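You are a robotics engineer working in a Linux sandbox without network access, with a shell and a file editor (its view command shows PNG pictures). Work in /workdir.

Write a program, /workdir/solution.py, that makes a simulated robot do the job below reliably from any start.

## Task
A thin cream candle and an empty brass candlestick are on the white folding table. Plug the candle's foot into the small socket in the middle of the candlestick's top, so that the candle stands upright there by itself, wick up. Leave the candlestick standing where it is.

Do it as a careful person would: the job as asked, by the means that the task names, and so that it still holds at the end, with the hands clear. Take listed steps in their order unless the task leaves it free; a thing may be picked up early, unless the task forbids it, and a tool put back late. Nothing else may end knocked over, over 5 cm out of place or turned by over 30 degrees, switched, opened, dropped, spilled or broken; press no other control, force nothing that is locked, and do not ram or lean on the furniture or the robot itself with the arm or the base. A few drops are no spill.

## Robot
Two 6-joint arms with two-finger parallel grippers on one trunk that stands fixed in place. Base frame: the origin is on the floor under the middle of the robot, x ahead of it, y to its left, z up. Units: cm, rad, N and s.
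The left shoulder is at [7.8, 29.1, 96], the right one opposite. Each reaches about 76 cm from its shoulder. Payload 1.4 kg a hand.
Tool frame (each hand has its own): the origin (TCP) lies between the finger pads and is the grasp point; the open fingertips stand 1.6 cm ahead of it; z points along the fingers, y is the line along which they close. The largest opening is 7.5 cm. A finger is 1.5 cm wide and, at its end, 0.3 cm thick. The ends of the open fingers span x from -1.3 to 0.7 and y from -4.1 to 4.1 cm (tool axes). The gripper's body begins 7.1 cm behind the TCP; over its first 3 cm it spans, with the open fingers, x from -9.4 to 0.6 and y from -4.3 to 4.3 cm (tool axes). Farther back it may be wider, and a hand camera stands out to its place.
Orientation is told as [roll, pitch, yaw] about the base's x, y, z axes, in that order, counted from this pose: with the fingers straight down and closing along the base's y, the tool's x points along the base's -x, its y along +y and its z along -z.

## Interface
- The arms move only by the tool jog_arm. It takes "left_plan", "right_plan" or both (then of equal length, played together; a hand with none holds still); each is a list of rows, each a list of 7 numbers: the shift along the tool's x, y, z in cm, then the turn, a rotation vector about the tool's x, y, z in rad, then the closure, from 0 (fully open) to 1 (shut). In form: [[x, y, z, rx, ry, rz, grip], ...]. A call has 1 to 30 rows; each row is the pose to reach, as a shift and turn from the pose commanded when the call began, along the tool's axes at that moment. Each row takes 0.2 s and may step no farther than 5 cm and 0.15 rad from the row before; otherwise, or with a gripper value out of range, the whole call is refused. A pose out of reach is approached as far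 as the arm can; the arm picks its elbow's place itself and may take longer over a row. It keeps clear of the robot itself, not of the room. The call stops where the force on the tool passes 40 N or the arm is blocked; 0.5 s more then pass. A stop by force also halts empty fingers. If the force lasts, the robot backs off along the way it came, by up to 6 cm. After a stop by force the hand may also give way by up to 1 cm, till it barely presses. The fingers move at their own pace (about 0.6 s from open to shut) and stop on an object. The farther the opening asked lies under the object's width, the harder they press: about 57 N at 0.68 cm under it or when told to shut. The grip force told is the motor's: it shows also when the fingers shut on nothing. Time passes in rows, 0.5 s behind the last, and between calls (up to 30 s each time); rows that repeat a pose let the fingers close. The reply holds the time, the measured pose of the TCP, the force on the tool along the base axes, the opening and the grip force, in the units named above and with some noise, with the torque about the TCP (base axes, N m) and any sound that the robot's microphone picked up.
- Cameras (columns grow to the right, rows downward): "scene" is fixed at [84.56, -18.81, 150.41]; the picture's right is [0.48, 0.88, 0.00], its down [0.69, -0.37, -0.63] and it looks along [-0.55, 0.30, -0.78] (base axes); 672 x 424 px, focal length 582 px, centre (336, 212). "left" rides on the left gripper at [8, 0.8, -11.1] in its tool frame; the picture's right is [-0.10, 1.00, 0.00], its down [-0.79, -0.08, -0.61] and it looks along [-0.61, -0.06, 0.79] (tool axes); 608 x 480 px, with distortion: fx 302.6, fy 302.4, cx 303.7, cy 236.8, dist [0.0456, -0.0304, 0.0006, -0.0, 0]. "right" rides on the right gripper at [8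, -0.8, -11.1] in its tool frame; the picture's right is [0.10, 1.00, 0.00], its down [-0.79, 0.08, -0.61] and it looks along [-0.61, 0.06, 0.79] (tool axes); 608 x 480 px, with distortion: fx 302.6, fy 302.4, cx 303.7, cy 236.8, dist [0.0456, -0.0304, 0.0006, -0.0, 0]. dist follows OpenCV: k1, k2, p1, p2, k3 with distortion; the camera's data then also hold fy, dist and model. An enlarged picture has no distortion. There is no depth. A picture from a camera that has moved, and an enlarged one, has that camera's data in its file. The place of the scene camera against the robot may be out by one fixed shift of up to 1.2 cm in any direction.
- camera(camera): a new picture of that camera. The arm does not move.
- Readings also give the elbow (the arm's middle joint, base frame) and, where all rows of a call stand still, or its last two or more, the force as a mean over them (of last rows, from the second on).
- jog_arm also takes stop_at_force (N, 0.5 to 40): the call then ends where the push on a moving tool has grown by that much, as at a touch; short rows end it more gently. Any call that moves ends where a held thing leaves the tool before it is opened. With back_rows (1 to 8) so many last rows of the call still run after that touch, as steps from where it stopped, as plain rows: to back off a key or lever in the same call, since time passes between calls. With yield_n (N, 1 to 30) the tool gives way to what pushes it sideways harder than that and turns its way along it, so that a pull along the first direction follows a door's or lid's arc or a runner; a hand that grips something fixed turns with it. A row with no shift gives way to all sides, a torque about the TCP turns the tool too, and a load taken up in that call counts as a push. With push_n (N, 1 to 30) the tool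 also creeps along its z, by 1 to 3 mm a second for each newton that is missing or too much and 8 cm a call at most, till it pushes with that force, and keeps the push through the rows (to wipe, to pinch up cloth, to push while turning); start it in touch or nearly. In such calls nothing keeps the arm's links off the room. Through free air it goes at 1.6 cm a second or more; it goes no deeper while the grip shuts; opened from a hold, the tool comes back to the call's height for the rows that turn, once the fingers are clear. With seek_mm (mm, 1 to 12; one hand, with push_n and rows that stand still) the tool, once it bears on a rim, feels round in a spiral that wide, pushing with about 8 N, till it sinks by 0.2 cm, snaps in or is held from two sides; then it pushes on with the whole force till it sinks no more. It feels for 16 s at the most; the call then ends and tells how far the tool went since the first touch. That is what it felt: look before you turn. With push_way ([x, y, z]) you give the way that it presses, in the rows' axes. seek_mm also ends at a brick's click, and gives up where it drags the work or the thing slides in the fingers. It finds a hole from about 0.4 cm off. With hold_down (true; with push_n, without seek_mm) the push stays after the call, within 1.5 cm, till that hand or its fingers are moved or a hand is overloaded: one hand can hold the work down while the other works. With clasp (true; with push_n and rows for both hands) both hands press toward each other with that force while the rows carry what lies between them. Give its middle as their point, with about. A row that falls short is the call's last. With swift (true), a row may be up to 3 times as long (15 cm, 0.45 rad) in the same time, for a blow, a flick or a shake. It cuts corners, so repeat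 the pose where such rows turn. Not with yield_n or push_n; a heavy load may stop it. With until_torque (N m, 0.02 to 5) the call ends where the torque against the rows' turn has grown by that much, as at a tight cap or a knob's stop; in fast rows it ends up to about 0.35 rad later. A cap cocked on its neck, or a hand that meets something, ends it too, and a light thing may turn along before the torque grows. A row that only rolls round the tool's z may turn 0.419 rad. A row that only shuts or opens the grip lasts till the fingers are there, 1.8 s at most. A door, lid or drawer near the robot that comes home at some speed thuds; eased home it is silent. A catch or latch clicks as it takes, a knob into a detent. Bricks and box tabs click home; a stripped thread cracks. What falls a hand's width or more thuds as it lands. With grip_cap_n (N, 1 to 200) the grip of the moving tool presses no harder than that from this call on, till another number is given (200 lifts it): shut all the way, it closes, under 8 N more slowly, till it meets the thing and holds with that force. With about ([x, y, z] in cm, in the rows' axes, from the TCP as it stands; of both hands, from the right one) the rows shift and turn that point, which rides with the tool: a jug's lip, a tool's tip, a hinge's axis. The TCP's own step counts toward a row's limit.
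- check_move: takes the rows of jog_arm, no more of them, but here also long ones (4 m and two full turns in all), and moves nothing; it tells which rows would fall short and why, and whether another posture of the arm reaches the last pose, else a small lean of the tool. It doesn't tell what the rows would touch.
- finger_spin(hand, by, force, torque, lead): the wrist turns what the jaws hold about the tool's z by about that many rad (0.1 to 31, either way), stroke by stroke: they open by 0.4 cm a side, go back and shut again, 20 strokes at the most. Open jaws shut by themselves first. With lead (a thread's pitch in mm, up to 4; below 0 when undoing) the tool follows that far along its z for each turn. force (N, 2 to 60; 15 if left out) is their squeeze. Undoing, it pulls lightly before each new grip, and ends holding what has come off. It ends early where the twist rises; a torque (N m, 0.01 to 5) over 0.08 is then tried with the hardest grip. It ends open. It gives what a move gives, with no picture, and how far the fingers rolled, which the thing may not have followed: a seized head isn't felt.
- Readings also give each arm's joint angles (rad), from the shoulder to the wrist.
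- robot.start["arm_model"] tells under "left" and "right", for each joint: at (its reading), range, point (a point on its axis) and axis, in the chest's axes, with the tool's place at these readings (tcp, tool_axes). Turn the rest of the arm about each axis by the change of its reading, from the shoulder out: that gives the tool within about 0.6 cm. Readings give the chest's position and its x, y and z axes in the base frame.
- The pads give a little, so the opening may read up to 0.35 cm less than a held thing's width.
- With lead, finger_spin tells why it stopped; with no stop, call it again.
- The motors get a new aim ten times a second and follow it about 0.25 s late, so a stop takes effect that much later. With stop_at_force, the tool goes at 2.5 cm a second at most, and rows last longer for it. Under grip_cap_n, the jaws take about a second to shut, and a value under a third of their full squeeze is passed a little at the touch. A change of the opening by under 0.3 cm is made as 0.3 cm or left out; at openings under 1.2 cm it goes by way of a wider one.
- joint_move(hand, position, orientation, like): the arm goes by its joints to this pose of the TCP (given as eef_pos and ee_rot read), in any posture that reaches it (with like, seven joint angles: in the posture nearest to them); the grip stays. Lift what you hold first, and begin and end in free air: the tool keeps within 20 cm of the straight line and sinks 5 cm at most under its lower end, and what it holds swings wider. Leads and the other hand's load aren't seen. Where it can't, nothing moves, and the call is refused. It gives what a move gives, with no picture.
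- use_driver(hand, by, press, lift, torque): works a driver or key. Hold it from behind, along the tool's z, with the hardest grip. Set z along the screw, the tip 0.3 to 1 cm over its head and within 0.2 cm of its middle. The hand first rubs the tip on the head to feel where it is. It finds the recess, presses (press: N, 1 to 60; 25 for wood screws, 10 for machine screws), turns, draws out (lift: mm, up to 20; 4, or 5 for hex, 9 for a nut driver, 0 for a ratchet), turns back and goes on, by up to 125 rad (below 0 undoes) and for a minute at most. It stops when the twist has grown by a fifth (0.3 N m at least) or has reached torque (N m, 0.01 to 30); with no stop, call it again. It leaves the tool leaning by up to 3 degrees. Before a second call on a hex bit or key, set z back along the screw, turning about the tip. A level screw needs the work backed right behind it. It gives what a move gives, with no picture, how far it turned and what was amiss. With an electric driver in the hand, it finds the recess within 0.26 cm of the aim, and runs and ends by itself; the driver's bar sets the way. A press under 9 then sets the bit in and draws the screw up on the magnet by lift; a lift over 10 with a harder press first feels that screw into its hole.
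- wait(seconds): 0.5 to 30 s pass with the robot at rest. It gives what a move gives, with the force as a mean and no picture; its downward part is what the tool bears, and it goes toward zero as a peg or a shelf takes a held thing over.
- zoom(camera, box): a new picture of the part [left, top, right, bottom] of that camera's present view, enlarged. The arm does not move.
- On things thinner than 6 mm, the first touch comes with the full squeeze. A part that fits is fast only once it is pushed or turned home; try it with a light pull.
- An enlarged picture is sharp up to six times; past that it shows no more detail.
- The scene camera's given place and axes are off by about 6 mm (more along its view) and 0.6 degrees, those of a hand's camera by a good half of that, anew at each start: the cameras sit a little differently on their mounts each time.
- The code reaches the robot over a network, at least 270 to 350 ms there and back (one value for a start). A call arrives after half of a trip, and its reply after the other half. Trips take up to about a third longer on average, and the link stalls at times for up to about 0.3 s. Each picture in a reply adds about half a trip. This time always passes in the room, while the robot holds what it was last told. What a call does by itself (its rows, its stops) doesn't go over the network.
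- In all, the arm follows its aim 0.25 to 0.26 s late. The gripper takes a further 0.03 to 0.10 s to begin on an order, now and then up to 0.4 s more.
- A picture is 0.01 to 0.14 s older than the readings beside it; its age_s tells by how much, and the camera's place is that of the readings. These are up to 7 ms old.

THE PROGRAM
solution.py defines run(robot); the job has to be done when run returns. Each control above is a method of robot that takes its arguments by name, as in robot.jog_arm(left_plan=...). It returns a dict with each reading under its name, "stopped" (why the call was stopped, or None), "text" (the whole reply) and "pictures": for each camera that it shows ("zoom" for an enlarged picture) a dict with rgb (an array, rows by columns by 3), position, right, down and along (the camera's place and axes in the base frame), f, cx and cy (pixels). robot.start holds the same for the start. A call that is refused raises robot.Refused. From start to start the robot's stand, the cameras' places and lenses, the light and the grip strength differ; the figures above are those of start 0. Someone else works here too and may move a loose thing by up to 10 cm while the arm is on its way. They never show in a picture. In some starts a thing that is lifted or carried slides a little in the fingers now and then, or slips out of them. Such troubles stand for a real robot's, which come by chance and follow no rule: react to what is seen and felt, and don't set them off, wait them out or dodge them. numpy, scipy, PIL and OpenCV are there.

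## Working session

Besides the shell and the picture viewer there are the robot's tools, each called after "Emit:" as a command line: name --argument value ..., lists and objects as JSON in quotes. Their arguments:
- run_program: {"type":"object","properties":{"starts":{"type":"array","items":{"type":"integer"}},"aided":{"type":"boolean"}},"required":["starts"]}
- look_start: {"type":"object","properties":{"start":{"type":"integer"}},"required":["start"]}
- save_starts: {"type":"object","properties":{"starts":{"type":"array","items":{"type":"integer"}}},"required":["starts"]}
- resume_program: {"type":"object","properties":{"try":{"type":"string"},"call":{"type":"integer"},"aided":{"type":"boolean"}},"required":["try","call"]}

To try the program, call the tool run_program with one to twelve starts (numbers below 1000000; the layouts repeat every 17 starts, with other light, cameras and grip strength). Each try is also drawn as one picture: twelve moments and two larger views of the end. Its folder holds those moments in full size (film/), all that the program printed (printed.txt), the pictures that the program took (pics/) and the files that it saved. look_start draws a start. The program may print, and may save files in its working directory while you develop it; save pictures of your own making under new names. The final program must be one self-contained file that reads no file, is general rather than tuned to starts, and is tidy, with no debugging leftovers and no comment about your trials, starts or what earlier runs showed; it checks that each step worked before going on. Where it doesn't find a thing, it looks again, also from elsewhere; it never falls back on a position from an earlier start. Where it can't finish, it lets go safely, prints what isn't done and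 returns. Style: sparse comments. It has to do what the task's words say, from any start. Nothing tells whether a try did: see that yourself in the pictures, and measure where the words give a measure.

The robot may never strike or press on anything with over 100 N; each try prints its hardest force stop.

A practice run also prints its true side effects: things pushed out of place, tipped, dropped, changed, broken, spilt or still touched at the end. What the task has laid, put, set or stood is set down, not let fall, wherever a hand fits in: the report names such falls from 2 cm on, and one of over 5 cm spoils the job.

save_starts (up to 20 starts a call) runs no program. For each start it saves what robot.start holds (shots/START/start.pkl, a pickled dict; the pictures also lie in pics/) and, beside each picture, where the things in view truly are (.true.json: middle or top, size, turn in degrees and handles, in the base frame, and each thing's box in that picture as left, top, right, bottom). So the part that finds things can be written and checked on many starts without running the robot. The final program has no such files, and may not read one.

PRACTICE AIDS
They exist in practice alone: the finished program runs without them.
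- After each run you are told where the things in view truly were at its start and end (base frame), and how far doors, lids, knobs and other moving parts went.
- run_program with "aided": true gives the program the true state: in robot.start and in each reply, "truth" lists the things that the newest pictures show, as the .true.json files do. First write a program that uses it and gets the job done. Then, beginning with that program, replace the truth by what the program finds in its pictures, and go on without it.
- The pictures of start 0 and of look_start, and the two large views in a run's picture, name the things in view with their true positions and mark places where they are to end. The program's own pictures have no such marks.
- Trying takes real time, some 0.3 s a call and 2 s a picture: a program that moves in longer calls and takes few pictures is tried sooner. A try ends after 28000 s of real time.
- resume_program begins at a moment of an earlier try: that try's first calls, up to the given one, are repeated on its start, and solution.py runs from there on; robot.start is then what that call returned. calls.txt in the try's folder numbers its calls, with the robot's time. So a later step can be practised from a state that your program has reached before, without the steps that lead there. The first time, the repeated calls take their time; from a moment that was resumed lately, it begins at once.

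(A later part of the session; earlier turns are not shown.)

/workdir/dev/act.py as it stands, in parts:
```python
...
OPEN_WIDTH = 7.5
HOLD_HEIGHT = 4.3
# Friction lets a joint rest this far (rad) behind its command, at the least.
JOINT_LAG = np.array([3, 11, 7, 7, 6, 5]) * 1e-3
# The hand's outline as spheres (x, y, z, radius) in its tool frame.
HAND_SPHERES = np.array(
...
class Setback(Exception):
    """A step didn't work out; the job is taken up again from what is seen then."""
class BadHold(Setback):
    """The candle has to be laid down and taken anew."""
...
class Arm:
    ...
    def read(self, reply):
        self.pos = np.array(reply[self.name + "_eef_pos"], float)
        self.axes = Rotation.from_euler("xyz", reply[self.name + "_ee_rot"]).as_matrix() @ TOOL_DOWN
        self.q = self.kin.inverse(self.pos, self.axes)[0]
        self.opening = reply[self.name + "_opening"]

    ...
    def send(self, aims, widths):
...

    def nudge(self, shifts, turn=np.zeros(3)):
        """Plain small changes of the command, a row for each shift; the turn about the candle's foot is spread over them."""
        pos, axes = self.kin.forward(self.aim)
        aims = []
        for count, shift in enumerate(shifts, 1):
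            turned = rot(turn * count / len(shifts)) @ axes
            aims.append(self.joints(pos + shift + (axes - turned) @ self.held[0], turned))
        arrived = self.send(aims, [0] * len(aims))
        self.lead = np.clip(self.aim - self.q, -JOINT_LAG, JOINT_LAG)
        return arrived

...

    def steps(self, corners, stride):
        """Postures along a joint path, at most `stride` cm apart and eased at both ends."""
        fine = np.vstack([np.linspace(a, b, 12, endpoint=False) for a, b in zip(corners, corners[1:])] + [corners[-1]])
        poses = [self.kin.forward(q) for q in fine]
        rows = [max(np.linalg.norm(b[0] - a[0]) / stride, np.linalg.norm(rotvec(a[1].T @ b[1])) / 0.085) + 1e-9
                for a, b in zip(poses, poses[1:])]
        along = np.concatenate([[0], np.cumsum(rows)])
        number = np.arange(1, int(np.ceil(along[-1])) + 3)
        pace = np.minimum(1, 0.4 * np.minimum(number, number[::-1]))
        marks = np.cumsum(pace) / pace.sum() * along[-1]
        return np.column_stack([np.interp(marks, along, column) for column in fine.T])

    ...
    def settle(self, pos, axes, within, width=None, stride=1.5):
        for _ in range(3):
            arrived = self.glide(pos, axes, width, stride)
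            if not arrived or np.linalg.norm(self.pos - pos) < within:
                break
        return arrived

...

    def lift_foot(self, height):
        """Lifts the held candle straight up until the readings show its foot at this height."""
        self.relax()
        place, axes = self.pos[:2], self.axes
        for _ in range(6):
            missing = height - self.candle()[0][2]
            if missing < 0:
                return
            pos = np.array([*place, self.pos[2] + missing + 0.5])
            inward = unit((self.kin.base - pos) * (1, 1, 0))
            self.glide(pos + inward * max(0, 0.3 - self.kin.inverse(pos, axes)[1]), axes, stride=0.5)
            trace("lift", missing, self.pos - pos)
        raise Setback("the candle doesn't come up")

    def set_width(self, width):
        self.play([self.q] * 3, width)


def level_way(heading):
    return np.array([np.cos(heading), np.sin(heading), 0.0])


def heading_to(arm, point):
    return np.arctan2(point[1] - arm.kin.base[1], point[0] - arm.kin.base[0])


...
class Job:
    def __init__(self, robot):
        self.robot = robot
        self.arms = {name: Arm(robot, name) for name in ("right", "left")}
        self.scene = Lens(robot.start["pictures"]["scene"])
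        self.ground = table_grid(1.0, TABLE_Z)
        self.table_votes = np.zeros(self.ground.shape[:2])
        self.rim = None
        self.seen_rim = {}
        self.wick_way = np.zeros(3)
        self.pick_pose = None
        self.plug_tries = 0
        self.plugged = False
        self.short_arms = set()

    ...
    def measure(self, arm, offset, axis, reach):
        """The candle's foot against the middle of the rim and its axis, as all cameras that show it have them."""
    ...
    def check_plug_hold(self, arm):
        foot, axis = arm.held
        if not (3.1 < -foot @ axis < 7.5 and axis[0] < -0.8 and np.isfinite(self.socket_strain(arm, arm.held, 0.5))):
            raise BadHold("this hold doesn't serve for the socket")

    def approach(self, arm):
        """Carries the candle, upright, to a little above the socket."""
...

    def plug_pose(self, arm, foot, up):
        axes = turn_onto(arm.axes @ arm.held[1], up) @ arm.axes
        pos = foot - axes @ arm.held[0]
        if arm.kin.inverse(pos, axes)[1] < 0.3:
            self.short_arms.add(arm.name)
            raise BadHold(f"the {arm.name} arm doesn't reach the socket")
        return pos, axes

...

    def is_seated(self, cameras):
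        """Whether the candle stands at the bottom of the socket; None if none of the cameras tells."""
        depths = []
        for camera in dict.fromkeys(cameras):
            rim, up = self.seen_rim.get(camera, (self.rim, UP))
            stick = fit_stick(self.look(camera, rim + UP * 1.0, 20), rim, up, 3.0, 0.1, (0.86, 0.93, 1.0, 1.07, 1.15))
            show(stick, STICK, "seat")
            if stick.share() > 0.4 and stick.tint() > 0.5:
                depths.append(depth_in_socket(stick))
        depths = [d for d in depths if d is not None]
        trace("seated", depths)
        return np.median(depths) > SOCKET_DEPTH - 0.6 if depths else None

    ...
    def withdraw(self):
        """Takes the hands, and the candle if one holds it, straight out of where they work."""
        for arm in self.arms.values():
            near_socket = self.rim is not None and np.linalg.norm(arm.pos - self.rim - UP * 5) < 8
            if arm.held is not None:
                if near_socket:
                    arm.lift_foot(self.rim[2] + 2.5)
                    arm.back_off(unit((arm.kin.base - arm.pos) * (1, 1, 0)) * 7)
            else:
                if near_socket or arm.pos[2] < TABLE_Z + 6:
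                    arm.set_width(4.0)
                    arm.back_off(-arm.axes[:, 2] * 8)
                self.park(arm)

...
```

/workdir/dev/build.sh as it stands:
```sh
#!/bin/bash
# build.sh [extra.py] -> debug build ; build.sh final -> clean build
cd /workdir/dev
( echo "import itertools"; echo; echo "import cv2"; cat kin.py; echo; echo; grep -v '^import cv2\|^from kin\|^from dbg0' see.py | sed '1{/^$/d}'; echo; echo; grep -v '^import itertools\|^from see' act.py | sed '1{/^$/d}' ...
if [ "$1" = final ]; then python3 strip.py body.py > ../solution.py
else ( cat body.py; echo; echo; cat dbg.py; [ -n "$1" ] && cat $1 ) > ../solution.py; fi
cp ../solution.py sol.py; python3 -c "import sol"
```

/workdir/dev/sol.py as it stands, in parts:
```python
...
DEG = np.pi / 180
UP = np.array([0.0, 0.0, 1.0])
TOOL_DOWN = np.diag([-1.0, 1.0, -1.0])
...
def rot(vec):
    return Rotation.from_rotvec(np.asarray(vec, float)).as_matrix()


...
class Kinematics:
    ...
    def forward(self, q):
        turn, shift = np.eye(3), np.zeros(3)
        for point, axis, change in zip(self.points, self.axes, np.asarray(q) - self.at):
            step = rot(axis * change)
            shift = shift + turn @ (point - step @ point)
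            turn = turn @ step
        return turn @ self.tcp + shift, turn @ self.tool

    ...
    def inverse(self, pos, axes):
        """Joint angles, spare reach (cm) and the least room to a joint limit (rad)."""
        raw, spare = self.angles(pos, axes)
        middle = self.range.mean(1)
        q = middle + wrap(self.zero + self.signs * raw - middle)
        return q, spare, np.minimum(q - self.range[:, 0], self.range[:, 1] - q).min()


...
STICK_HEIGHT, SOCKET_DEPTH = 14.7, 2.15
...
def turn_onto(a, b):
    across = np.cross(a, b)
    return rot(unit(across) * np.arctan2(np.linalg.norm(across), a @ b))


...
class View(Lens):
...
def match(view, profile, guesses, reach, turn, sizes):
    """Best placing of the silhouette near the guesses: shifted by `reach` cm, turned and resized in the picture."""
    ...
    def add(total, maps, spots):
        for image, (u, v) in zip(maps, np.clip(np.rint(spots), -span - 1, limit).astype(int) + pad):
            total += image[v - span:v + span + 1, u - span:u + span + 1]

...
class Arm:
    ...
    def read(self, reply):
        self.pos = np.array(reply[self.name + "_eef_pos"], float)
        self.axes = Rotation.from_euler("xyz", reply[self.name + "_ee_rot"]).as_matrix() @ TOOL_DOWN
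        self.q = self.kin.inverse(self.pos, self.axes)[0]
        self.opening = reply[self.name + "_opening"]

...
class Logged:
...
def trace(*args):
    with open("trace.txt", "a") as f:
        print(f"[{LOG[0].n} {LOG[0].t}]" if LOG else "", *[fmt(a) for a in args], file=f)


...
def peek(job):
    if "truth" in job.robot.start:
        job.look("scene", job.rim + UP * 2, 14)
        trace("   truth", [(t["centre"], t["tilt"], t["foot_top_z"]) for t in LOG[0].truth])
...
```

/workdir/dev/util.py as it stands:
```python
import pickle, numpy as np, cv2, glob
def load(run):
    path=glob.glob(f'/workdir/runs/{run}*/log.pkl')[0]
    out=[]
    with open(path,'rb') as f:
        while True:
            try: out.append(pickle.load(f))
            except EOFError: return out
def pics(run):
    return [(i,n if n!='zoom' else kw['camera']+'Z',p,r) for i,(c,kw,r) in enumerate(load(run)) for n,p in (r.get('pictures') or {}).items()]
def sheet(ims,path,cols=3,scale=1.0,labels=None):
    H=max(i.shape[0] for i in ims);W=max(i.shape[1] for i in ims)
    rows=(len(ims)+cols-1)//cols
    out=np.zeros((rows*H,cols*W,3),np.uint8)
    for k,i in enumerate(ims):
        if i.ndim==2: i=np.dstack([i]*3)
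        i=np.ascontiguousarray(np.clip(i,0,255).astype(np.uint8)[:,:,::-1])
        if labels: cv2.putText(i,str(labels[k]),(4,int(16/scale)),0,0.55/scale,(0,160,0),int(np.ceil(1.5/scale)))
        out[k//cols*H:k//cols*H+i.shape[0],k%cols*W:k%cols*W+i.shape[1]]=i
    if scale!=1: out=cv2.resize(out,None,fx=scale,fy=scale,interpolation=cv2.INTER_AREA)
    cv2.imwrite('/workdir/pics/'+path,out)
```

```bash
cd /workdir/dev; cat > res.sh <<'E'
#!/bin/bash
for d in /workdir/runs/$1_*; do echo $d; grep 'RESULT\|truth\|SETBACK' $d/trace.txt | python3 -c "
import sys,re
for l in sys.stdin:
    l=l.rstrip()
    if 'truth' in l:
        n=re.findall(r'-?\d+\.?\d*',l.split('truth')[1]); print('      T', ' '.join(str(float(x)) for x in n))
    else:
        l=re.sub(r'\[ +','[',l); l=re.sub(r' +\]',']',l); l=re.sub(r' +',' ',l); l=l.replace('0.','.').replace('RESULT ',''); print(l[:${2:-300}])
"; done
E
chmod +x res.sh; ./res.sh 017
```

```text
/workdir/runs/017_start0
[60 9.2] (10 .15 -.03) IN (S S) [-1.34 9.79] [.06 -.15 1.26] [-.01 -.21 -.06] [-.02 -.17 -.16] [-.06 -.02 -.72] [-.04 -.04 -.76] [.02 .01 -.97] [-.07 -.01 -1.55] [-.18 .04 -2.37]
      T 61.9 8.0 93.3 1.0 88.5 98.1 62.0 8.0 83.3 0.0 76.0 90.7
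[92 13.2] (-10 .15 -.03) IN (S 2) [-1.55 -9.95] [.12 .17 1.62] [-.11 -.05 -.01] [-.11 -.02 -.2] [-.13 -.02 -.48] [-.1 .04 -.57] [-.05 -.13 -.82] [-.09 -.1 -1.37] [-.16 -.15 -2.] [-.09 -.05 -2.04]
      T 62.0 8.0 93.3 2.0 88.5 98.1 61.9 8.0 83.3 0.0 76.0 90.7
[120 164.4] (10 .15 -.03) IN (S 2) [-.86 1.11] [.05 -.11 .99] [. -.08 -.08] [-.01 -.12 -.23] [-.01 -. -.58] [.03 -. -.69] [-. .01 -.89] [-.08 .03 -1.29] [-.18 .05 -2.23]
      T 61.7 8.0 93.3 1.0 88.5 98.1 61.7 7.9 83.4 0.0 76.0 90.7
[156 207.5] (-10 .15 -.03) IN (S 4 1) [-1.72 -9.93] [.06 .17 1.66] [-.09 .15 .07] [-.08 .24 -.15] [-.09 .07 -.57] [-.07 .04 -.66] [-.04 -.03 -.8] [-.06 -.04 -1.52] [-.17 -.01 -1.93] [-.08 -.07 -2.19]
      T 61.8 7.8 93.3 1.0 88.5 98.1 61.7 7.9 83.3 0.0 76.0 90.7
[190 248.9] (10 .15 -.03) IN (S S 2) [-2.17 9.81] [.11 -.1 1.72] [-.06 -.05 .08] [-.06 -.08 -.19] [-.07 -.08 -.5] [-.02 -. -.72] [-.03 .02 -.88] [-.06 .03 -1.53] [-.17 .09 -2.24]
      T 61.7 8.0 93.3 1.0 88.5 98.1 61.7 7.9 83.3 0.0 76.0 90.7
[224 29.4] (-10 .15 -.03) IN (S 4) [-1.93 -1.43] [.07 .13 1.65] [-.06 .2 .22] [-.1 .04 -.17] [-.08 .03 -.39] [-.07 -.03 -.63] [-.06 -. -.79] [-.08 -.02 -1.45] [-.13 -.1 -1.99] [-.11 -.06 -2.13]
      T 61.8 7.8 93.3 2.0 88.5 98.1 61.7 7.8 83.4 0.0 76.0 90.7
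[254 326.2] (10 .15 -.03) out (S S 1) [-1.97 9.89] [.1 -.15 1.54] [.08 -.12 .04] [.08 -.07 .02] [.16 -.07 -.01] [.34 .12 -.07] [.38 .14 -.08]
      T 61.5 8.6 95.4 6.0 90.5 100.3 61.7 8.0 83.4 2.0 76.0 90.9
[283 361.4] (-10 .15 -.03) IN (S 3) [-2.45 -9.86] [.07 .13 1.86] [-.07 .13 -.15] [-.05 .02 -.26] [-.08 .05 -.61] [-.03 .05 -.69] [.05 -. -.7] [.02 -.02 -1.32] [-.1 -.04 -1.76] [-.08 -.02 -2.1]
      T 61.7 7.8 93.3 1.0 88.5 98.1 61.7 7.8 83.4 0.0 76.0 90.7
      T 61.7 7.7 96.4 2.0 91.6 101.2 61.7 7.8 83.3 0.0 76.0 90.7
/workdir/runs/017_start1
[64 91.0] (10 .15 -.03) IN (S 1 3) [-1.18 1.13] [.05 -.09 1.02] [-.04 -.13 -.19] [.01 -.08 -.56] [. -.02 -.89] [-. -. -.94] [.04 .05 -1.23] [. .07 -1.81] [-.05 .04 -2.56]
      T 67.0 8.1 93.3 2.0 88.5 98.1 67.0 8.0 83.3 0.0 76.0 90.7
[105 137.3] (-10 .15 -.03) IN (S S 4) [-1.22 -1.28] [-.01 .11 1.39] [-.1 .04 .11] [-.07 .14 .05] [-.03 .02 -.63] [-. .07 -.65] [.03 .03 -.87] [.02 .05 -1.55] [-.01 -.05 -1.9] [.02 -.04 -2.11]
      T 67.1 7.9 93.3 2.0 88.5 98.1 67.0 8.0 83.4 0.0 76.0 90.7
[143 18.3] (10 .15 -.03) IN (S S 3) [-1.15 1.28] [.05 -.12 1.45] [-.07 -.07 -.05] [-.01 -.05 -.2] [-.04 .02 -.62] [. .03 -.91] [.11 .12 -1.11] [.03 .03 -1.48] [-.13 .05 -2.52]
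      T 66.9 8.0 93.3 2.0 88.5 98.1 66.9 7.9 83.4 0.0 76.0 90.7
[180 222.5] (-10 .15 -.03) IN (S 4) [-1.07 -9.72] [-.01 .12 1.86] [.05 .07 -.03] [.02 .02 -.75] [.01 .11 -.83] [.06 .09 -.9] [.16 -.03 -1.07] [.09 .05 -1.78] [.08 .01 -2.3]
      T 67.0 7.9 93.3 2.0 88.5 98.1 66.9 7.9 83.3 0.0 76.0 90.7
[218 265.3] (10 .15 -.03) IN (S S 2) [-1.92 1.39] [-. -.12 1.43] [.02 -.1 .04] [-.04 -.12 -.12] [. -.03 -.75] [.02 -.02 -.83] [.02 -.02 -1.04] [.03 .02 -1.46] [-.02 .01 -2.39]
      T 66.6 7.9 93.5 2.0 88.6 98.3 66.7 7.9 83.4 0.0 76.0 90.7
[257 309.8] (-10 .15 -.03) IN (S S 2) [-1.05 -1.31] [.02 .14 1.7] [-.06 .15 .01] [-.03 .23 -.02] [.03 .01 -.56] [.14 .02 -.63] [.17 -.02 -.73] [.12 -.02 -1.04] [.07 -.08 -1.37] [.08 -.02 -1.84] [.1 -.01 -2.06]
      T 66.9 7.8 93.3 3.0 88.5 98.1 66.7 7.8 83.4 0.0 76.0 90.7
[295 353.5] (10 .15 -.03) IN (S S 2) [-.9 9.91] [-.07 -.11 1.11] [-.26 -.04 -.] [-.14 -.08 -.04] [-.09 . -.07] [-.06 .05 -.24] [-.07 .01 -.95] [-.08 .01 -1.55] [-.15 .1 -2.19]
      T 65.7 7.5 93.6 2.0 88.8 98.4 65.8 7.4 83.4 1.0 76.0 90.8
[337 40.0] (-10 .15 -.03) out (S S 1 3) [-2. -7.72] [-.02 .12 1.1] [-.05 .2 -.04] [.06 .45 -.11] [.15 .12 -.14] [.2 -.01 -.14] [.2 -.06 -.08]
      T 66.1 7.0 95.4 5.0 90.6 100.3 65.9 7.3 83.4 0.0 76.0 90.8
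      T 65.8 6.8 96.6 5.0 91.8 101.5 65.8 7.3 83.3 0.0 76.0 90.7
/workdir/runs/017_start2
[52 76.8] (10 .15 -.03) out (S S) [-1.47 1.17] [.12 -.2 1.37] [.01 -.12 .23] [.06 -.1 -.06] [.03 -.03 -.16] [.09 .03 -.15] [.29 .07 -.15]
      T 71.9 8.6 95.4 7.0 90.5 100.3 72.1 8.1 83.4 1.0 76.0 90.8
[80 108.9] (-10 .15 -.03) IN (S S) [-1.94 -9.92] [.07 .13 1.65] [.04 .03 -.15] [.02 .08 -.35] [.03 .09 -.74] [.06 .03 -.77] [.21 -.05 -.92] [.03 -.01 -1.72] [-.06 .01 -2.39]
      T 72.1 7.9 93.3 2.0 88.5 98.1 72.1 8.0 83.3 0.0 76.0 90.7
[121 154.6] (10 .15 -.03) out (S 4 3) [-1.61 9.66] [.06 -.16 1.72] [.06 -.2 .17] [.06 -.14 -.02] [.1 . -.1] [.19 .12 -.09] [.2 .08 -.06]
      T 71.9 8.5 95.4 6.0 90.5 100.3 72.1 8.0 83.4 0.0 76.0 90.8
[151 188.8] (-10 .15 -.03) IN (S 2) [-2.04 -1.32] [.02 .13 1.6] [-.02 .17 -.12] [.05 .12 -.15] [.15 .07 -.21] [.18 .03 -.2] [.09 -.03 -.95] [. -.02 -1.51] [-.08 -.01 -2.35]
      T 72.0 7.9 93.3 1.0 88.5 98.1 72.1 8.0 83.4 0.0 76.0 90.7
[185 227.6] (10 .15 -.03) IN (S 3) [-1.33 1.04] [-. -.14 1.61] [-.06 -.08 -.12] [-.07 .01 -.42] [-.04 -.04 -.69] [.01 -.01 -.8] [.05 .09 -1.03] [-.04 .1 -1.44] [-.07 .15 -1.72] [-.04 .11 -2.17]
      T 72.1 8.1 93.3 2.0 88.5 98.1 72.0 8.0 83.3 0.0 76.0 90.7
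[222 268.1] (-10 .15 -.03) out (S 4 1) [-1.45 -9.68] [. .15 1.5] [-. .25 -.1] [.05 .1 -.23] [.14 .07 -.23] [.24 . -.22] [.23 -.01 -.29]
      T 72.4 7.6 95.4 7.0 90.5 100.3 72.1 8.0 83.4 1.0 76.0 90.8
[254 304.0] (10 .15 -.03) IN (S S 1) [-1.49 9.94] [-.01 -.17 1.56] [-.12 -.07 .03] [-.11 -.03 -.16] [-.07 -.01 -.59] [-.03 . -.86] [-.03 .04 -1.07] [-. .06 -1.68] [-.05 -.02 -2.15]
      T 72.0 8.1 93.4 2.0 88.6 98.2 72.0 8.0 83.4 0.0 76.0 90.7
[289 344.6] (-10 .15 -.03) IN (S 4) [-1.18 -9.68] [.01 .18 1.07] [-.06 .33 .13] [.02 .13 -.16] [-.03 .04 -.65] [.11 -.01 -.79] [.11 -.07 -.93] [-.08 -.03 -1.86] [-.13 -.12 -2.31]
      T 72.0 7.9 93.3 1.0 88.5 98.1 72.0 8.0 83.4 0.0 76.0 90.7
      T 72.0 7.9 96.4 1.0 91.6 101.2 72.0 8.0 83.3 0.0 76.0 90.7
/workdir/runs/017_start3
[46 64.5] (10 .15 -.03) out (S 2) [-1.92 11.] [.09 -.15 1.7] [.18 -.1 .14] [.34 -.07 .12] [.32 -.1 .09] [.4 .05 .1] [.39 .04 .13]
      T 66.9 13.7 95.5 7.0 90.6 100.4 67.1 13.1 83.4 1.0 76.0 90.8
[78 98.1] (-10 .15 -.03) IN (S S 1) [-1.6 -1.04] [.03 .1 1.58] [-.12 .06 .2] [-.13 .09 -.08] [-.09 -.01 -.14] [-.03 -.02 -.81] [-.02 .01 -1.01] [-.04 .03 -1.42] [-.14 .02 -1.98] [-.13 .01 -2.25]
      T 67.0 12.9 93.3 2.0 88.5 98.1 67.0 13.0 83.4 0.0 76.0 90.7
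[115 138.1] (10 .15 -.03) IN (S 1 1) [-1.26 9.6] [.02 -.13 .77] [-.09 . .22] [-.08 -.09 -.12] [-.06 -.26 -.59] [.02 -.07 -.83] [-.05 -.02 -.95] [-.05 . -1.71] [-.1 .03 -2.19]
      T 66.9 13.1 93.3 1.0 88.5 98.1 67.0 13.0 83.3 0.0 76.0 90.7
[146 172.9] (-10 .15 -.03) IN (S S) [-1.34 -9.8] [.03 .21 1.06] [.01 .23 .2] [-.04 .13 -.19] [-. .18 -.62] [.01 .07 -.83] [.01 .04 -1.12] [-.04 .03 -1.68] [-.1 -. -2.25]
      T 66.9 12.8 93.3 1.0 88.5 98.1 66.9 12.9 83.4 0.0 76.0 90.7
[176 206.7] (10 .15 -.03) IN (S S) [-1.88 1.15] [.09 -.1 1.84] [-.13 -.06 .13] [-.08 -.04 -.] [-.06 -.01 -.64] [.01 .03 -.69] [.04 .04 -.92] [-.05 .02 -1.43] [-.11 -. -2.1]
      T 66.9 13.0 93.3 2.0 88.5 98.1 66.9 12.9 83.4 0.0 76.0 90.7
[211 244.0] (-10 .15 -.03) IN (S S 1) [-1.87 -1.2] [.08 .11 1.68] [.08 .11 .02] [.06 .13 -.03] [.03 .04 -.19] [-.01 .1 -.71] [-.02 .14 -1.02] [-.02 .06 -1.51] [-.1 .03 -2.22]
      T 66.9 12.8 93.3 2.0 88.5 98.1 66.9 12.9 83.4 0.0 76.0 90.7
[249 285.4] (10 .15 -.03) IN (S S 3) [-1.33 9.9] [.05 -.17 1.53] [-.24 -.25 .13] [-.17 -.12 .03] [-.03 -.01 -.12] [-.11 .04 -.71] [-.14 .11 -1.] [-.13 .04 -1.52] [-.19 .02 -2.15]
      T 66.8 12.9 93.3 2.0 88.5 98.1 66.8 12.8 83.4 0.0 76.0 90.7
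[278 316.5] (-10 .15 -.03) IN (S 2) [-1.07 -9.79] [.03 .15 .88] [-.05 .2 .01] [-.05 .06 -.25] [-.05 .13 -.5] [-.02 .06 -.79] [-. .05 -.95] [-.07 .02 -1.56] [-.1 .03 -2.18]
      T 66.8 12.7 93.3 1.0 88.5 98.1 66.8 12.8 83.4 0.0 76.0 90.7
      T 66.8 12.5 96.9 2.0 92.1 101.7 66.7 12.8 83.3 0.0 76.0 90.7
```

```bash
cd /workdir/dev; cp act.py act_v2.py; python3 - <<'E'
import re
s=open('act.py').read()
a=s.index("    def nudge("); b=s.index("    def steps(")
s=s[:a]+s[b:]
a=s.index("    def lift_foot("); b=s.index("    def set_width(")
s=s[:a]+'''    def slopes(self):
        """How the held candle's foot and its axis change with each joint, per rad."""
        def candle(q):
            pos, axes = self.kin.forward(q)
            return np.concatenate([pos + axes @ self.held[0], axes @ self.held[1]])

        return np.array([candle(self.q + step) - candle(self.q) for step in 1e-3 * np.eye(6)]).T / 1e-3

    def turn_joints(self, dip=0.0, pitch=0.0, swing=0.0, roll=0.0, rows=1):
        """Turns single joints while friction holds the others; `dip` at the shoulder moves the hand almost plumb."""
        change = np.array([0, dip, 0, pitch, swing, roll])
        self.send([self.aim + change * (row + 1) / rows for row in range(rows)], [0] * rows)
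        self.lead = np.clip(self.aim - self.q, -JOINT_LAG, JOINT_LAG)

    def dip_step(self, way):
        """The shoulder's next step down (1) or up (-1), with the slack of its friction taken up."""
        return way * max(DIP_STEP, JOINT_LAG[1] - way * (self.aim - self.q)[1])

    def trim_foot(self, spot):
        """Brings the held candle's foot over the spot with the wrist alone."""
        for _ in range(5):
            slopes = self.slopes()[:2, 3:5]
            turns = np.linalg.solve(slopes, (spot - self.candle()[0])[:2])
            turns *= np.abs(turns) * np.linalg.norm(slopes, axis=0) > 0.05
            if not turns.any():
                return
            self.turn_joints(0, *np.clip(0.7 * turns + 0.002 * np.sign(turns), -0.02, 0.02))

    def lift_foot(self, height):
        for _ in range(20):
            if self.candle()[0][2] >= height:
                return
            self.turn_joints(self.dip_step(-1), rows=2)
        raise Setback("the candle doesn't come up")

'''+s[b:]
a=s.index("    def plug_pose("); b=s.index("    def is_seated(")
s=s[:a]+'''    def locate_socket(self, arm, reach):
        """Notes the rim and the vertical as they lie in the carrying arm's readings; true if the cameras are sure."""
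        rim, up = self.socket
        foot, read_axis = arm.candle()
        offset, axis, misfit, doubt = self.measure(arm, foot - rim, turn_onto(up, UP) @ read_axis, reach)
        self.check_plug_hold(arm)
        arm.read(self.robot.wait(seconds=0.5))
        foot, read_axis = arm.candle()
        self.socket = foot - offset, turn_onto(axis, read_axis) @ UP
        return misfit < 4 and doubt < 0.12

    def line_up(self, arm, out, side):
        """Hangs the candle over the socket, leaning to the side so that the low edge of its foot enters first."""
        # Pressing makes the soft wrist give way outward, so the aim lies a little inward.
        entry = -0.15 * side - 0.1 * out
        lean = rot(-out * ENTRY_LEAN) @ rot(-side * 1.5 * DEG)
        sure = False
        for count in range(12):
            (rim, up), (foot, axis) = self.socket, arm.candle()
            dip = arm.slopes()[:3, 1]
            spot = rim + entry + dip * (foot - rim)[2] / dip[2]
            miss = max(abs((foot - spot) @ out), abs((foot - spot) @ side))
            askew = np.linalg.norm(axis - lean @ up)
            trace("line", sure, np.array([out, side, UP]) @ (foot - spot), foot[2] - rim[2], askew / DEG)
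            if sure and miss < 0.08 + 0.005 * count and askew < 3 * DEG and foot[2] < rim[2] + 2.3:
                return
            if miss > 0.3 or askew > 2.5 * DEG or foot[2] > rim[2] + 2.0:
                axes = turn_onto(axis, lean @ up) @ arm.axes
                pos = rim + entry + 0.1 * out + 1.4 * UP - axes @ arm.held[0]
                if arm.kin.inverse(pos, axes)[1] < 0.3:
                    self.short_arms.add(arm.name)
                    raise BadHold(f"the {arm.name} arm doesn't reach the socket")
                arm.settle(pos, axes, 0.3, stride=0.6)
            else:
                arm.trim_foot(spot)
            arm.lift_foot(rim[2] + 0.8)
            sure = self.locate_socket(arm, 1.0)
        raise Setback("can't line the candle up with the socket")

    def set_in(self, arm, side):
        """Lowers the leaning candle into the socket and rights it there; false if it doesn't go home."""
        rim, up = self.socket

        def depth():
            return rim[2] - arm.candle()[0][2]

        for _ in range(16):
            arm.turn_joints(arm.dip_step(1))
            if depth() > -0.25:
                break
        roll = (up - arm.candle()[1]) @ side / (arm.slopes()[3:, 5] @ side)
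        landed, pressed = depth(), 0.0
        trace("landed", np.array([np.cross(side, UP), side, UP]) @ (arm.candle()[0] - rim))
        for count, (share, drag) in enumerate(((0.08, 0), (0.08, 0.1), (0.08, 0.15), (0.2, 0.1), (0.28, 0.05), (0.28, 0))):
            slopes = arm.slopes()[:3]
            aside = 0.6 * ((rim - arm.candle()[0]) @ side + drag) - roll * share * slopes[:, 5] @ side
            dip = DIP_STEP * (pressed < 1.2 + depth() - landed)
            pressed -= dip * slopes[2, 1]
            arm.turn_joints(dip, swing=aside / (slopes[:, 4] @ side), roll=roll * share, rows=2)
            trace("right", np.array([np.cross(side, UP), side, UP]) @ (arm.candle()[0] - rim))
            if count >= 3 and depth() < 0.4:
                trace("RESULT out")
                return False
        for _ in range(6):
            before = depth()
            arm.turn_joints(DIP_STEP, rows=2)
            trace("push", np.array([np.cross(side, UP), side, UP]) @ (arm.candle()[0] - rim))
            if depth() > SOCKET_DEPTH - 0.3 and depth() - before < 0.2:
                break
        peek(self)
        seated = self.is_seated([arm.name, *self.seen_rim])
        trace("RESULT", seated, depth())
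        return abs(depth() - SOCKET_DEPTH) < 0.6 if seated is None else seated and depth() > 1.0

    def plug(self, arm):
        self.plug_tries += 1
        self.approach(arm)
        self.socket = self.rim, UP
        self.locate_socket(arm, 3.0)
        out = level_way(heading_to(arm, self.socket[0]))
        side = np.cross(UP, out)
        for _ in range(4):
            self.line_up(arm, out, side)
            if self.set_in(arm, side):
                return
            arm.lift_foot(self.socket[0][2] + 0.8)
        raise Setback("the candle doesn't go into the socket")

'''+s[b:]
s=s.replace("HOLD_HEIGHT = 4.3\n","HOLD_HEIGHT = 4.3\nENTRY_LEAN = 10 * DEG\nDIP_STEP = 0.007\n")
s=s.replace("        self.rim = None\n        self.seen_rim","        self.rim = self.socket = None\n        self.seen_rim")
s=s.replace("arm.lift_foot(self.rim[2] + 2.5)","arm.lift_foot(min(arm.candle()[0][2] + 3.5, self.rim[2] + 3.5))")
open('act.py','w').write(s)
E
./build.sh
cat > strip.py <<'E'
import re, sys
out = []
for line in open(sys.argv[1]):
    if re.match(r"\s*(trace|show|peek)\(", line) or "Logged(robot)" in line:
        continue
    out.append(line)
text = "".join(out)
text = text.replace("        for s in sightings:\n        if not", "        if not")
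sys.stdout.write(text)
E
cat > res.sh <<'E'
#!/bin/bash
for d in /workdir/runs/$1_*; do echo "$(basename $d): lines $(grep -c '\] line ' $d/trace.txt) $(grep 'RESULT\|SETBACK\|moved\|cut short' $d/trace.txt | cut -c1-110 | tr '\n' ';')"; done
E
```

```text
(no output)
```

Emit:
run_program --starts '[4,5,6,7,8,9,10,11,12,13,15,16]' --aided true

```text
start 4: the program ran to its end; ended at 87 s after 56 calls; force stops 0; side effects: none; picture: runs/018_start4/film.png
truly, at the start (base frame, cm): wax candle middle [55.0, -5.8, 77.0], turned 0.0 degrees; brass candlestick middle [62.0, 8.0, 83.3], turned 0.0 degrees
truly, at the end (base frame, cm): wax candle middle [62.0, 8.0, 93.3], turned 108.0 degrees; brass candlestick middle [62.0, 8.0, 83.3], turned 0.0 degrees
Done: the candle stands in the candlestick.

start 5: the program ran to its end; ended at 100 s after 71 calls; force stops 0; side effects: none; picture: runs/018_start5/film.png
truly, at the start (base frame, cm): wax candle middle [60.0, -5.8, 77.0], turned 0.0 degrees; brass candlestick middle [67.0, 8.0, 83.3], turned 0.0 degrees
truly, at the end (base frame, cm): wax candle middle [66.9, 8.0, 93.3], turned 92.0 degrees; brass candlestick middle [67.0, 8.0, 83.3], turned 0.0 degrees
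Done: the candle stands in the candlestick.

start 6: the program ran to its end; ended at 218 s after 127 calls; force stops 0; side effects: none; picture: runs/018_start6/film.png
truly, at the start (base frame, cm): wax candle middle [65.0, -5.8, 77.0], turned 0.0 degrees; brass candlestick middle [72.0, 8.0, 83.3], turned 0.0 degrees
truly, at the end (base frame, cm): wax candle middle [72.0, 8.0, 93.3], turned 83.0 degrees; brass candlestick middle [72.0, 8.0, 83.3], turned 0.0 degrees
Trying again: the fingers missed the candle
Done: the candle stands in the candlestick.

start 7: the program ran to its end; ended at 138 s after 89 calls; force stops 0; side effects: none; picture: runs/018_start7/film.png
truly, at the start (base frame, cm): wax candle middle [60.0, -0.8, 77.0], turned 0.0 degrees; brass candlestick middle [67.0, 13.0, 83.3], turned 0.0 degrees
truly, at the end (base frame, cm): wax candle middle [67.0, 13.0, 93.3], turned 77.0 degrees; brass candlestick middle [67.0, 13.0, 83.3], turned 0.0 degrees
Trying again: the candle slipped out of the fingers
Done: the candle stands in the candlestick.

start 8: the program ran to its end; ended at 91 s after 62 calls; force stops 0; side effects: none; picture: runs/018_start8/film.png
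truly, at the start (base frame, cm): wax candle middle [55.0, -5.8, 77.0], turned 0.0 degrees; brass candlestick middle [62.0, 8.0, 83.3], turned 0.0 degrees
truly, at the end (base frame, cm): wax candle middle [61.9, 8.0, 93.3], turned 111.0 degrees; brass candlestick middle [62.0, 8.0, 83.3], turned 0.0 degrees
Done: the candle stands in the candlestick.

start 9: the program ran to its end; ended at 104 s after 68 calls; force stops 0; side effects: none; picture: runs/018_start9/film.png
truly, at the start (base frame, cm): wax candle middle [60.0, -5.8, 77.0], turned 0.0 degrees; brass candlestick middle [67.0, 8.0, 83.3], turned 0.0 degrees
truly, at the end (base frame, cm): wax candle middle [67.1, 8.0, 93.3], turned 91.0 degrees; brass candlestick middle [67.0, 8.0, 83.3], turned 0.0 degrees
Done: the candle stands in the candlestick.

start 10: the program ran to its end; ended at 124 s after 88 calls; force stops 0; side effects: none; picture: runs/018_start10/film.png
truly, at the start (base frame, cm): wax candle middle [65.0, -5.8, 77.0], turned 0.0 degrees; brass candlestick middle [72.0, 8.0, 83.3], turned 0.0 degrees
truly, at the end (base frame, cm): wax candle middle [71.9, 8.0, 93.3], turned 76.0 degrees; brass candlestick middle [72.0, 8.0, 83.3], turned 0.0 degrees
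Done: the candle stands in the candlestick.

start 11: the program ran to its end; ended at 136 s after 101 calls; force stops 0; side effects: none; picture: runs/018_start11/film.png
truly, at the start (base frame, cm): wax candle middle [60.0, -0.8, 77.0], turned 0.0 degrees; brass candlestick middle [67.0, 13.0, 83.3], turned 0.0 degrees
truly, at the end (base frame, cm): wax candle middle [67.0, 13.0, 93.3], turned 107.0 degrees; brass candlestick middle [67.0, 13.0, 83.3], turned 0.0 degrees
Done: the candle stands in the candlestick.

start 12: the program ran to its end; ended at 171 s after 97 calls; force stops 0; side effects: none; picture: runs/018_start12/film.png
truly, at the start (base frame, cm): wax candle middle [65.0, -5.8, 77.0], turned 0.0 degrees; brass candlestick middle [72.0, 8.0, 83.3], turned 0.0 degrees
truly, at the end (base frame, cm): wax candle middle [71.9, 8.0, 93.3], turned 99.0 degrees; brass candlestick middle [72.0, 8.0, 83.3], turned 0.0 degrees
Done: the candle stands in the candlestick.

start 13: the program ran to its end; ended at 119 s after 83 calls; force stops 0; side effects: none; picture: runs/018_start13/film.png
truly, at the start (base frame, cm): wax candle middle [60.0, -0.8, 77.0], turned 0.0 degrees; brass candlestick middle [67.0, 13.0, 83.3], turned 0.0 degrees
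truly, at the end (base frame, cm): wax candle middle [67.0, 13.0, 93.3], turned 65.0 degrees; brass candlestick middle [67.0, 13.0, 83.3], turned 0.0 degrees
Done: the candle stands in the candlestick.

start 15: the program ran to its end; ended at 140 s after 111 calls; force stops 0; side effects: none; picture: runs/018_start15/film.png
truly, at the start (base frame, cm): wax candle middle [60.0, -0.8, 77.0], turned 0.0 degrees; brass candlestick middle [67.0, 13.0, 83.3], turned 0.0 degrees
truly, at the end (base frame, cm): wax candle middle [67.0, 13.0, 93.3], turned 88.0 degrees; brass candlestick middle [67.0, 13.0, 83.3], turned 0.0 degrees
Done: the candle stands in the candlestick.

start 16: the program ran to its end; ended at 48 s after 28 calls; force stops 1, the hardest at 40 N; side effects: none; picture: runs/018_start16/film.png
truly, at the start (base frame, cm): wax candle middle [60.0, -0.8, 77.0], turned 0.0 degrees; brass candlestick middle [67.0, 13.0, 83.3], turned 0.0 degrees
truly, at the end (base frame, cm): wax candle middle [89.7, -0.2, 77.0], turned -179.0 degrees; brass candlestick middle [67.0, 13.0, 83.3], turned 0.0 degrees
Trying again: the fingers missed the candle
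Not done, the candle isn't plugged into the candlestick: the candle lies where no hand can take it
```

```bash
cd /workdir/dev; ./res.sh 018
```

```text
018_start10: lines 3 [11 17.4] stick moved scene [73.38  5.38 90.7 ] [71.35  9.72 91.11];[79 103.1] RESULT True 2.15;
018_start11: lines 7 [63 87.5] RESULT out;[93 118.6] RESULT True 2.42;
018_start12: lines 3 [88 150.3] RESULT True 2.38;
018_start13: lines 4 [75 99.8] RESULT True 2.16;
018_start15: lines 7 [102 119.1] RESULT True 2.34;
018_start16: lines 0 [22 34.8] right cut short stopped in row 1 (right hand): the force on the tool passed its limit at 40 N (the r;[22 34.8] SETBACK the fingers missed the candle;
018_start4: lines 2 [47 67.2] RESULT True 2.30;
018_start5: lines 3 [62 80.6] RESULT True 2.44;
018_start6: lines 4 [19 29.6] SETBACK the fingers missed the candle;[118 197.2] RESULT True 2.34;
018_start7: lines 3 [14 24.8] right cut short stopped in row 7 (right hand): the held thing left the tool; the commanded pose is n;[14 24.8] SETBACK the candle slipped out of the fingers;[80 117.7] RESULT True 2.54;
018_start8: lines 3 [53 71.0] RESULT True 2.22;
018_start9: lines 2 [60 85.2] RESULT True 2.58;
```

```bash
cd /workdir/runs; cut -c1-200 018_start16/trace.txt | head -50; cat 018_start16/calls.txt | sed -n 10,28p | cut -c1-150
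```

```text
[2 0.0]       fit find stick scene s0.85 t0.89 cup1.00 [66.55 12.81 91.75] [ 0.05 -0.07 57.3 ]
[3 0.0]       fit find candle scene s0.99 t0.99 low1.00 top0.96 e1.0/0.9 [59.79 -5.94 77.84] [ 0.31 57.29 -0.42]
[3 0.0] travel right [ 32.22 -15.44 105.  ] 10.35 0 (3.00 3.00)
[6 6.3]       fit find candle right s1.00 t0.95 low1.00 top1.00 e0.9/0.9 [59.5  -7.03 77.65] [ 2.54 57.23 -0.81]
[6 6.3] survey [67.12 12.33 90.7 ] ([60.26  2.64 77.  ] [-0.04 -1.    0.  ] True)
[6 6.3] grasp True right 25.40
[6 6.3] travel right [57.47 -2.68 85.92] 4.23 0 (3.00 3.00)
[9 15.6]       fit find stick scene s0.83 t0.87 cup1.00 [66.52 12.83 91.81] [ 0.14 -0.15 57.3 ]
[10 15.6]       fit sight candle right s1.00 t1.00 low1.00 top1.00 e1.0/0.9 [59.7   4.29 77.47] [ -1.29 -57.28   0.43]
[11 15.6] hover 20.38 (4.30 0.12 0.28 1) [59.7   4.29 77.47] [-0.02 -1.    0.01]
[13 19.7]       fit sight candle right s0.99 t0.99 low0.95 top1.00 e0.8/1.0 [59.42  4.64 77.64] [ -0.75 -57.29  -0.38]
[13 19.7] pick 2.60 [59.42  4.64 77.64] [-0.01 -1.   -0.01] [ 0.5  -0.27  3.78]
[17 24.9]       fit sight candle right s0.78 t0.92 low1.00 top1.00 e1.0/1.0 [59.47  4.44 77.8 ] [ -0.8  -57.28  -1.  ]
[17 24.9] pick 0.70 [59.47  4.44 77.8 ] [-0.01 -1.   -0.02] [0.21 0.59 1.16]
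[20 28.3]       fit sight candle right s0.99 t0.99 low0.95 top1.00 e1.0/1.0 [59.72  4.39 77.64] [ -1.16 -57.28  -0.33]
[20 28.3] pick 0.70 [59.72  4.39 77.64] [-0.02 -1.   -0.01] [-0.11  0.19  2.44]
[22 34.8] right cut short stopped in row 1 (right hand): the force on the tool passed its limit at 40 N (the readings are from after the stop); the commanded pose is now the measured one ()
[22 34.8] SETBACK the fingers missed the candle
[24 39.4] travel right [ 35.65 -25.46 103.  ] 7.12 0 (3.00 3.00)
[27 44.8]       fit find stick scene s0.85 t0.89 cup0.93 [66.54 12.82 91.75] [ 0.05 -0.08 57.3 ]
[28 44.8]       fit find candle scene s1.00 t0.98 low1.00 top1.00 e1.0/0.9 [89.41 -5.34 78.06] [-0.32 57.29 -0.26]
[28 44.8] survey [67.11 12.34 90.7 ] ([89.99  3.67 77.  ] [ 0.01 -1.    0.  ] True)
[28 44.8] grasp True left inf
[28 44.8] grasp False left inf
10 16.6 s camera
11 17.4 s zoom
12 19.7 s jog_arm
13 20.0 s camera
14 22.0 s jog_arm
15 23.4 s jog_arm
16 24.9 s jog_arm
17 25.2 s camera
18 26.9 s jog_arm
19 28.3 s jog_arm
20 28.6 s camera
21 33.8 s jog_arm
22 34.8 s jog_arm
23 36.4 s jog_arm
24 39.4 s jog_arm
25 44.8 s jog_arm
26 45.1 s camera
27 46.0 s zoom
28 47.4 s zoom
```

View /workdir/runs/018_start16/film.png

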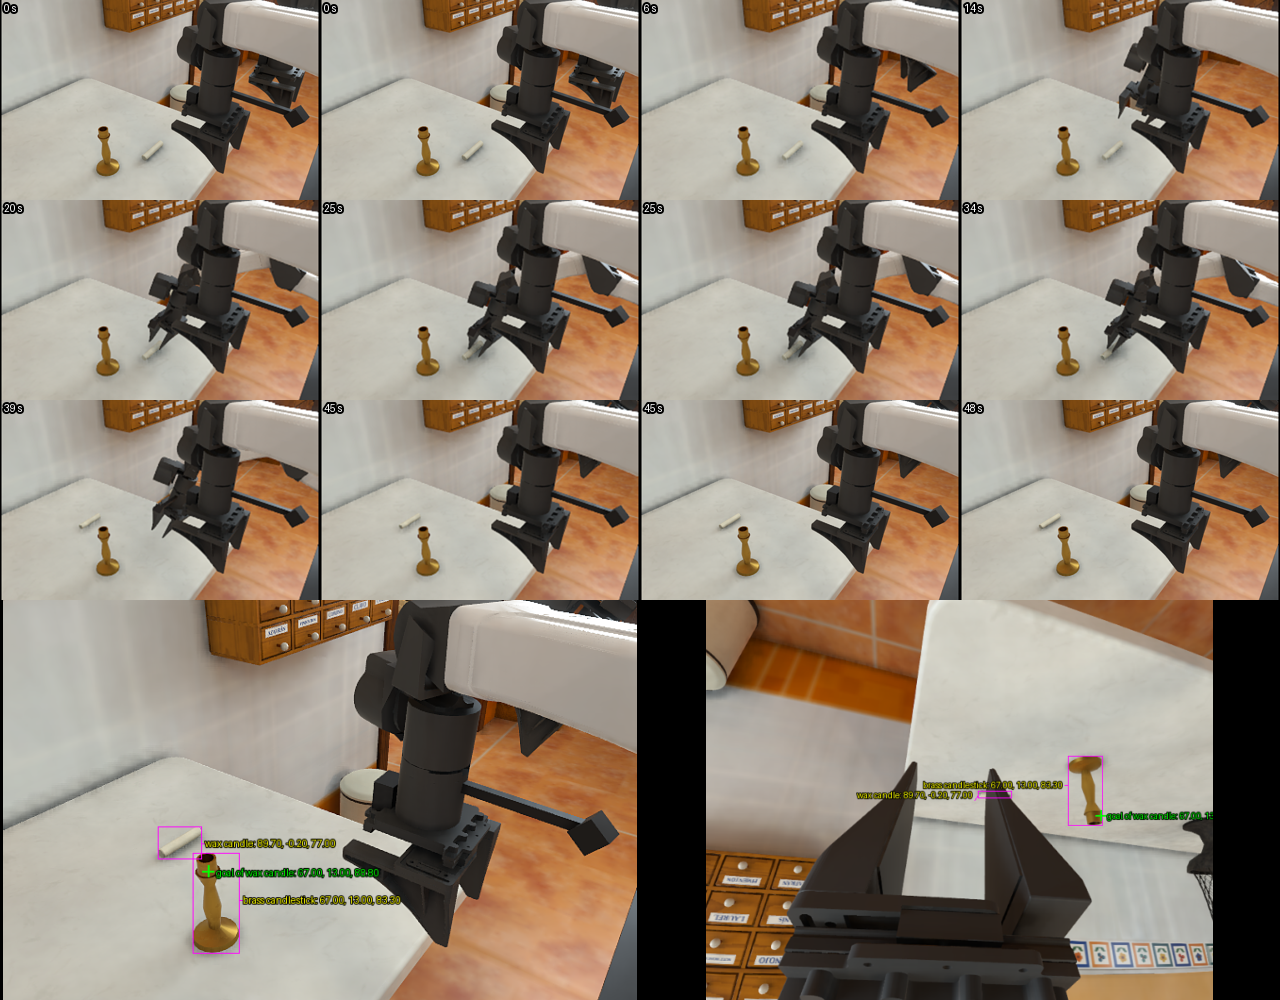

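```bash
cd /workdir/dev; cat > picks.py <<'E'
import sys,re,glob
from util import *
import sol
from sol import *
np.set_printoptions(precision=2,suppress=True,linewidth=200)
for d in sorted(glob.glob(f'/workdir/runs/{sys.argv[1]}_*')):
    L=load(d.split('/')[-1]+'/../'+d.split('/')[-1]) if 0 else None
    L=[];f=open(d+'/log.pkl','rb')
    while True:
        try:L.append(pickle.load(f))
        except EOFError:break
    lines=open(d+'/trace.txt').read().splitlines()
    for i,l in enumerate(lines):
        if '] pick ' in l and not any('] pick ' in m for m in lines[i+1:i+3]):
            n=int(l[1:].split()[0]); v=[float(x) for x in re.findall(r'-?\d+\.\d*',l.split('pick')[1])]
            foot,axis=np.array(v[1:4]),np.array(v[4:7]); c=foot+axis*4.3
            hov=[m for m in lines[:i] if '] hover' in m][-1]
            g=hov.split('(')[1].split(')')[0]
            arm='right' if 'right' in lines[i-1] else 'left'
            s=''
            for k in range(n+1,n+6):
                if k>=len(L) or L[k][0]!='jog_arm':break
                r=L[k][2]; p=np.array(r[arm+'_eef_pos']); ax=Rotation.from_euler('xyz',r[arm+'_ee_rot']).as_matrix()@TOOL_DOWN
                s+=f" {ax.T@(c-p)} w{r[arm+'_opening']}"
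            nxt=next((m for m in lines[i+1:] if 'held' in m or 'SETBACK' in m),'')
            print(d.split('/')[-1],f'({g})',np.array(v[7:10]),'>',s,'|',re.sub(r'.*depth','depth',nxt)[-42:])
E
python3 picks.py 018
```

```text
018_start10 (4.30 0.00 0.49 1) [-0.05 -0.03  2.39] >  [-0.05 -0.04  0.81] w1.95 [-0.07 -0.13  0.76] w1.85 [ 0.11 -0.63  3.88] w1.85 | depth 0.93 1.85
018_start11 (4.30 0.12 0.35 1) [-0.22 -0.08  2.37] >  [0.02 0.06 0.77] w1.94 [-0.02  0.06  0.77] w1.84 [-0.29 -0.53  4.18] w1.84 | depth 0.79 1.84
018_start12 (4.75 0.21 0.42 1) [-0.55 -0.07  2.35] >  [-0.04 -0.06  1.55] w1.95 [-0.01 -0.15  1.52] w1.88 [-0.46 -0.64  4.65] w1.88 | depth 1.80 1.88
018_start12 (4.30 0.00 0.00 1) [0.07 0.01 1.35] >  [0.03 0.44 0.91] w2.15 [0.01 0.52 0.93] w1.9 [0.25 0.07 4.29] w1.9 | depth 1.08 1.90
018_start13 (4.30 0.12 0.35 1) [ 0.11 -0.18  2.06] >  [-0.31 -0.44  0.97] w1.96 [-0.3  -0.45  0.97] w1.84 [-0.5  -1.15  4.45] w1.84 | depth 1.29 1.84
018_start15 (4.30 0.12 0.35 1) [ 0.26 -0.41  2.24] >  [-0.2  -0.53  1.21] w1.94 [-0.22 -0.56  1.21] w1.86 [-0.21 -0.71  4.2 ] w1.86 | depth 1.61 1.86
018_start16 (4.30 0.12 0.28 1) [-0.11  0.19  2.44] >  [-0.24 -0.71  1.37] w1.89 [-0.8  -1.91  2.16] w0.0 [-0.75 -1.67  2.  ] w4.0 [-0.32 -0.59  9.02] w4.0 [-12.07  21.57  35.58] w4.0 | 4.8] SETBACK the fingers missed the candle
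018_start4 (4.30 0.12 0.07 1) [0.1  0.09 1.5 ] >  [ 0.06 -0.61  1.24] w1.97 [ 0.07 -0.63  1.24] w1.84 [ 0.01 -0.52  4.57] w1.84 | depth 1.28 1.84
018_start5 (4.30 0.12 0.28 1) [ 0.29 -0.33  2.32] >  [-0.27 -0.57  1.4 ] w1.98 [-0.31 -0.72  1.39] w1.86 [-0.6  -0.89  4.62] w1.86 | depth 1.75 1.86
018_start6 (4.30 0.12 0.42 1) [ 0.05 -0.07  2.66] >  [-0.16 -0.49  1.56] w1.89 [-0.43 -0.86  1.79] w0.0 [-0.29 -0.5   1.61] w4.0 [-0.16 -0.04  9.13] w4.0 [-15.04  15.77  38.01] w4.0 | 9.6] SETBACK the fingers missed the candle
018_start6 (4.75 0.21 0.63 1) [-0.06  0.09  3.01] >  [ 0.22 -0.26  1.49] w1.95 [ 0.25 -0.26  1.49] w1.86 [ 0.1  -0.35  3.9 ] w1.86 | depth 1.53 1.86
018_start6 (4.30 -0.12 0.00 1) [ 0.1  -0.34  0.58] >  [-0.13 -0.04  0.46] w1.95 [-0.14 -0.05  0.46] w1.86 [ 0.17 -0.37  4.66] w1.86 | depth 0.65 1.86
018_start7 (4.30 0.12 0.28 1) [-0.5   0.14  2.  ] >  [-0.24 -0.08  0.83] w1.95 [-0.23 -0.08  0.83] w1.88 [-0.55 -0.39  4.46] w0.0 [-0.55 -0.4   4.47] w3.99 [-0.66 -0.3  12.63] w3.99 |  commanded pose is now the measured one ()
018_start7 (4.30 0.24 0.49 1) [-0.14 -0.18  2.65] >  [-0.13  0.11  1.28] w1.95 [-0.15  0.08  1.28] w1.85 [-0.5  -0.33  4.27] w1.85 | depth 1.22 1.85
018_start8 (4.30 0.12 0.07 1) [ 0.   -0.02  1.59] >  [0.13 0.56 0.47] w1.97 [0.01 0.16 0.44] w1.89 [0.05 0.36 3.54] w1.89 | depth 0.48 1.89
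018_start9 (4.30 0.12 0.28 1) [-0.35  0.02  1.87] >  [0.05 0.09 0.46] w1.98 [0.06 0.04 0.46] w1.89 [-0.34 -0.45  4.01] w1.89 | depth 0.47 1.89
```

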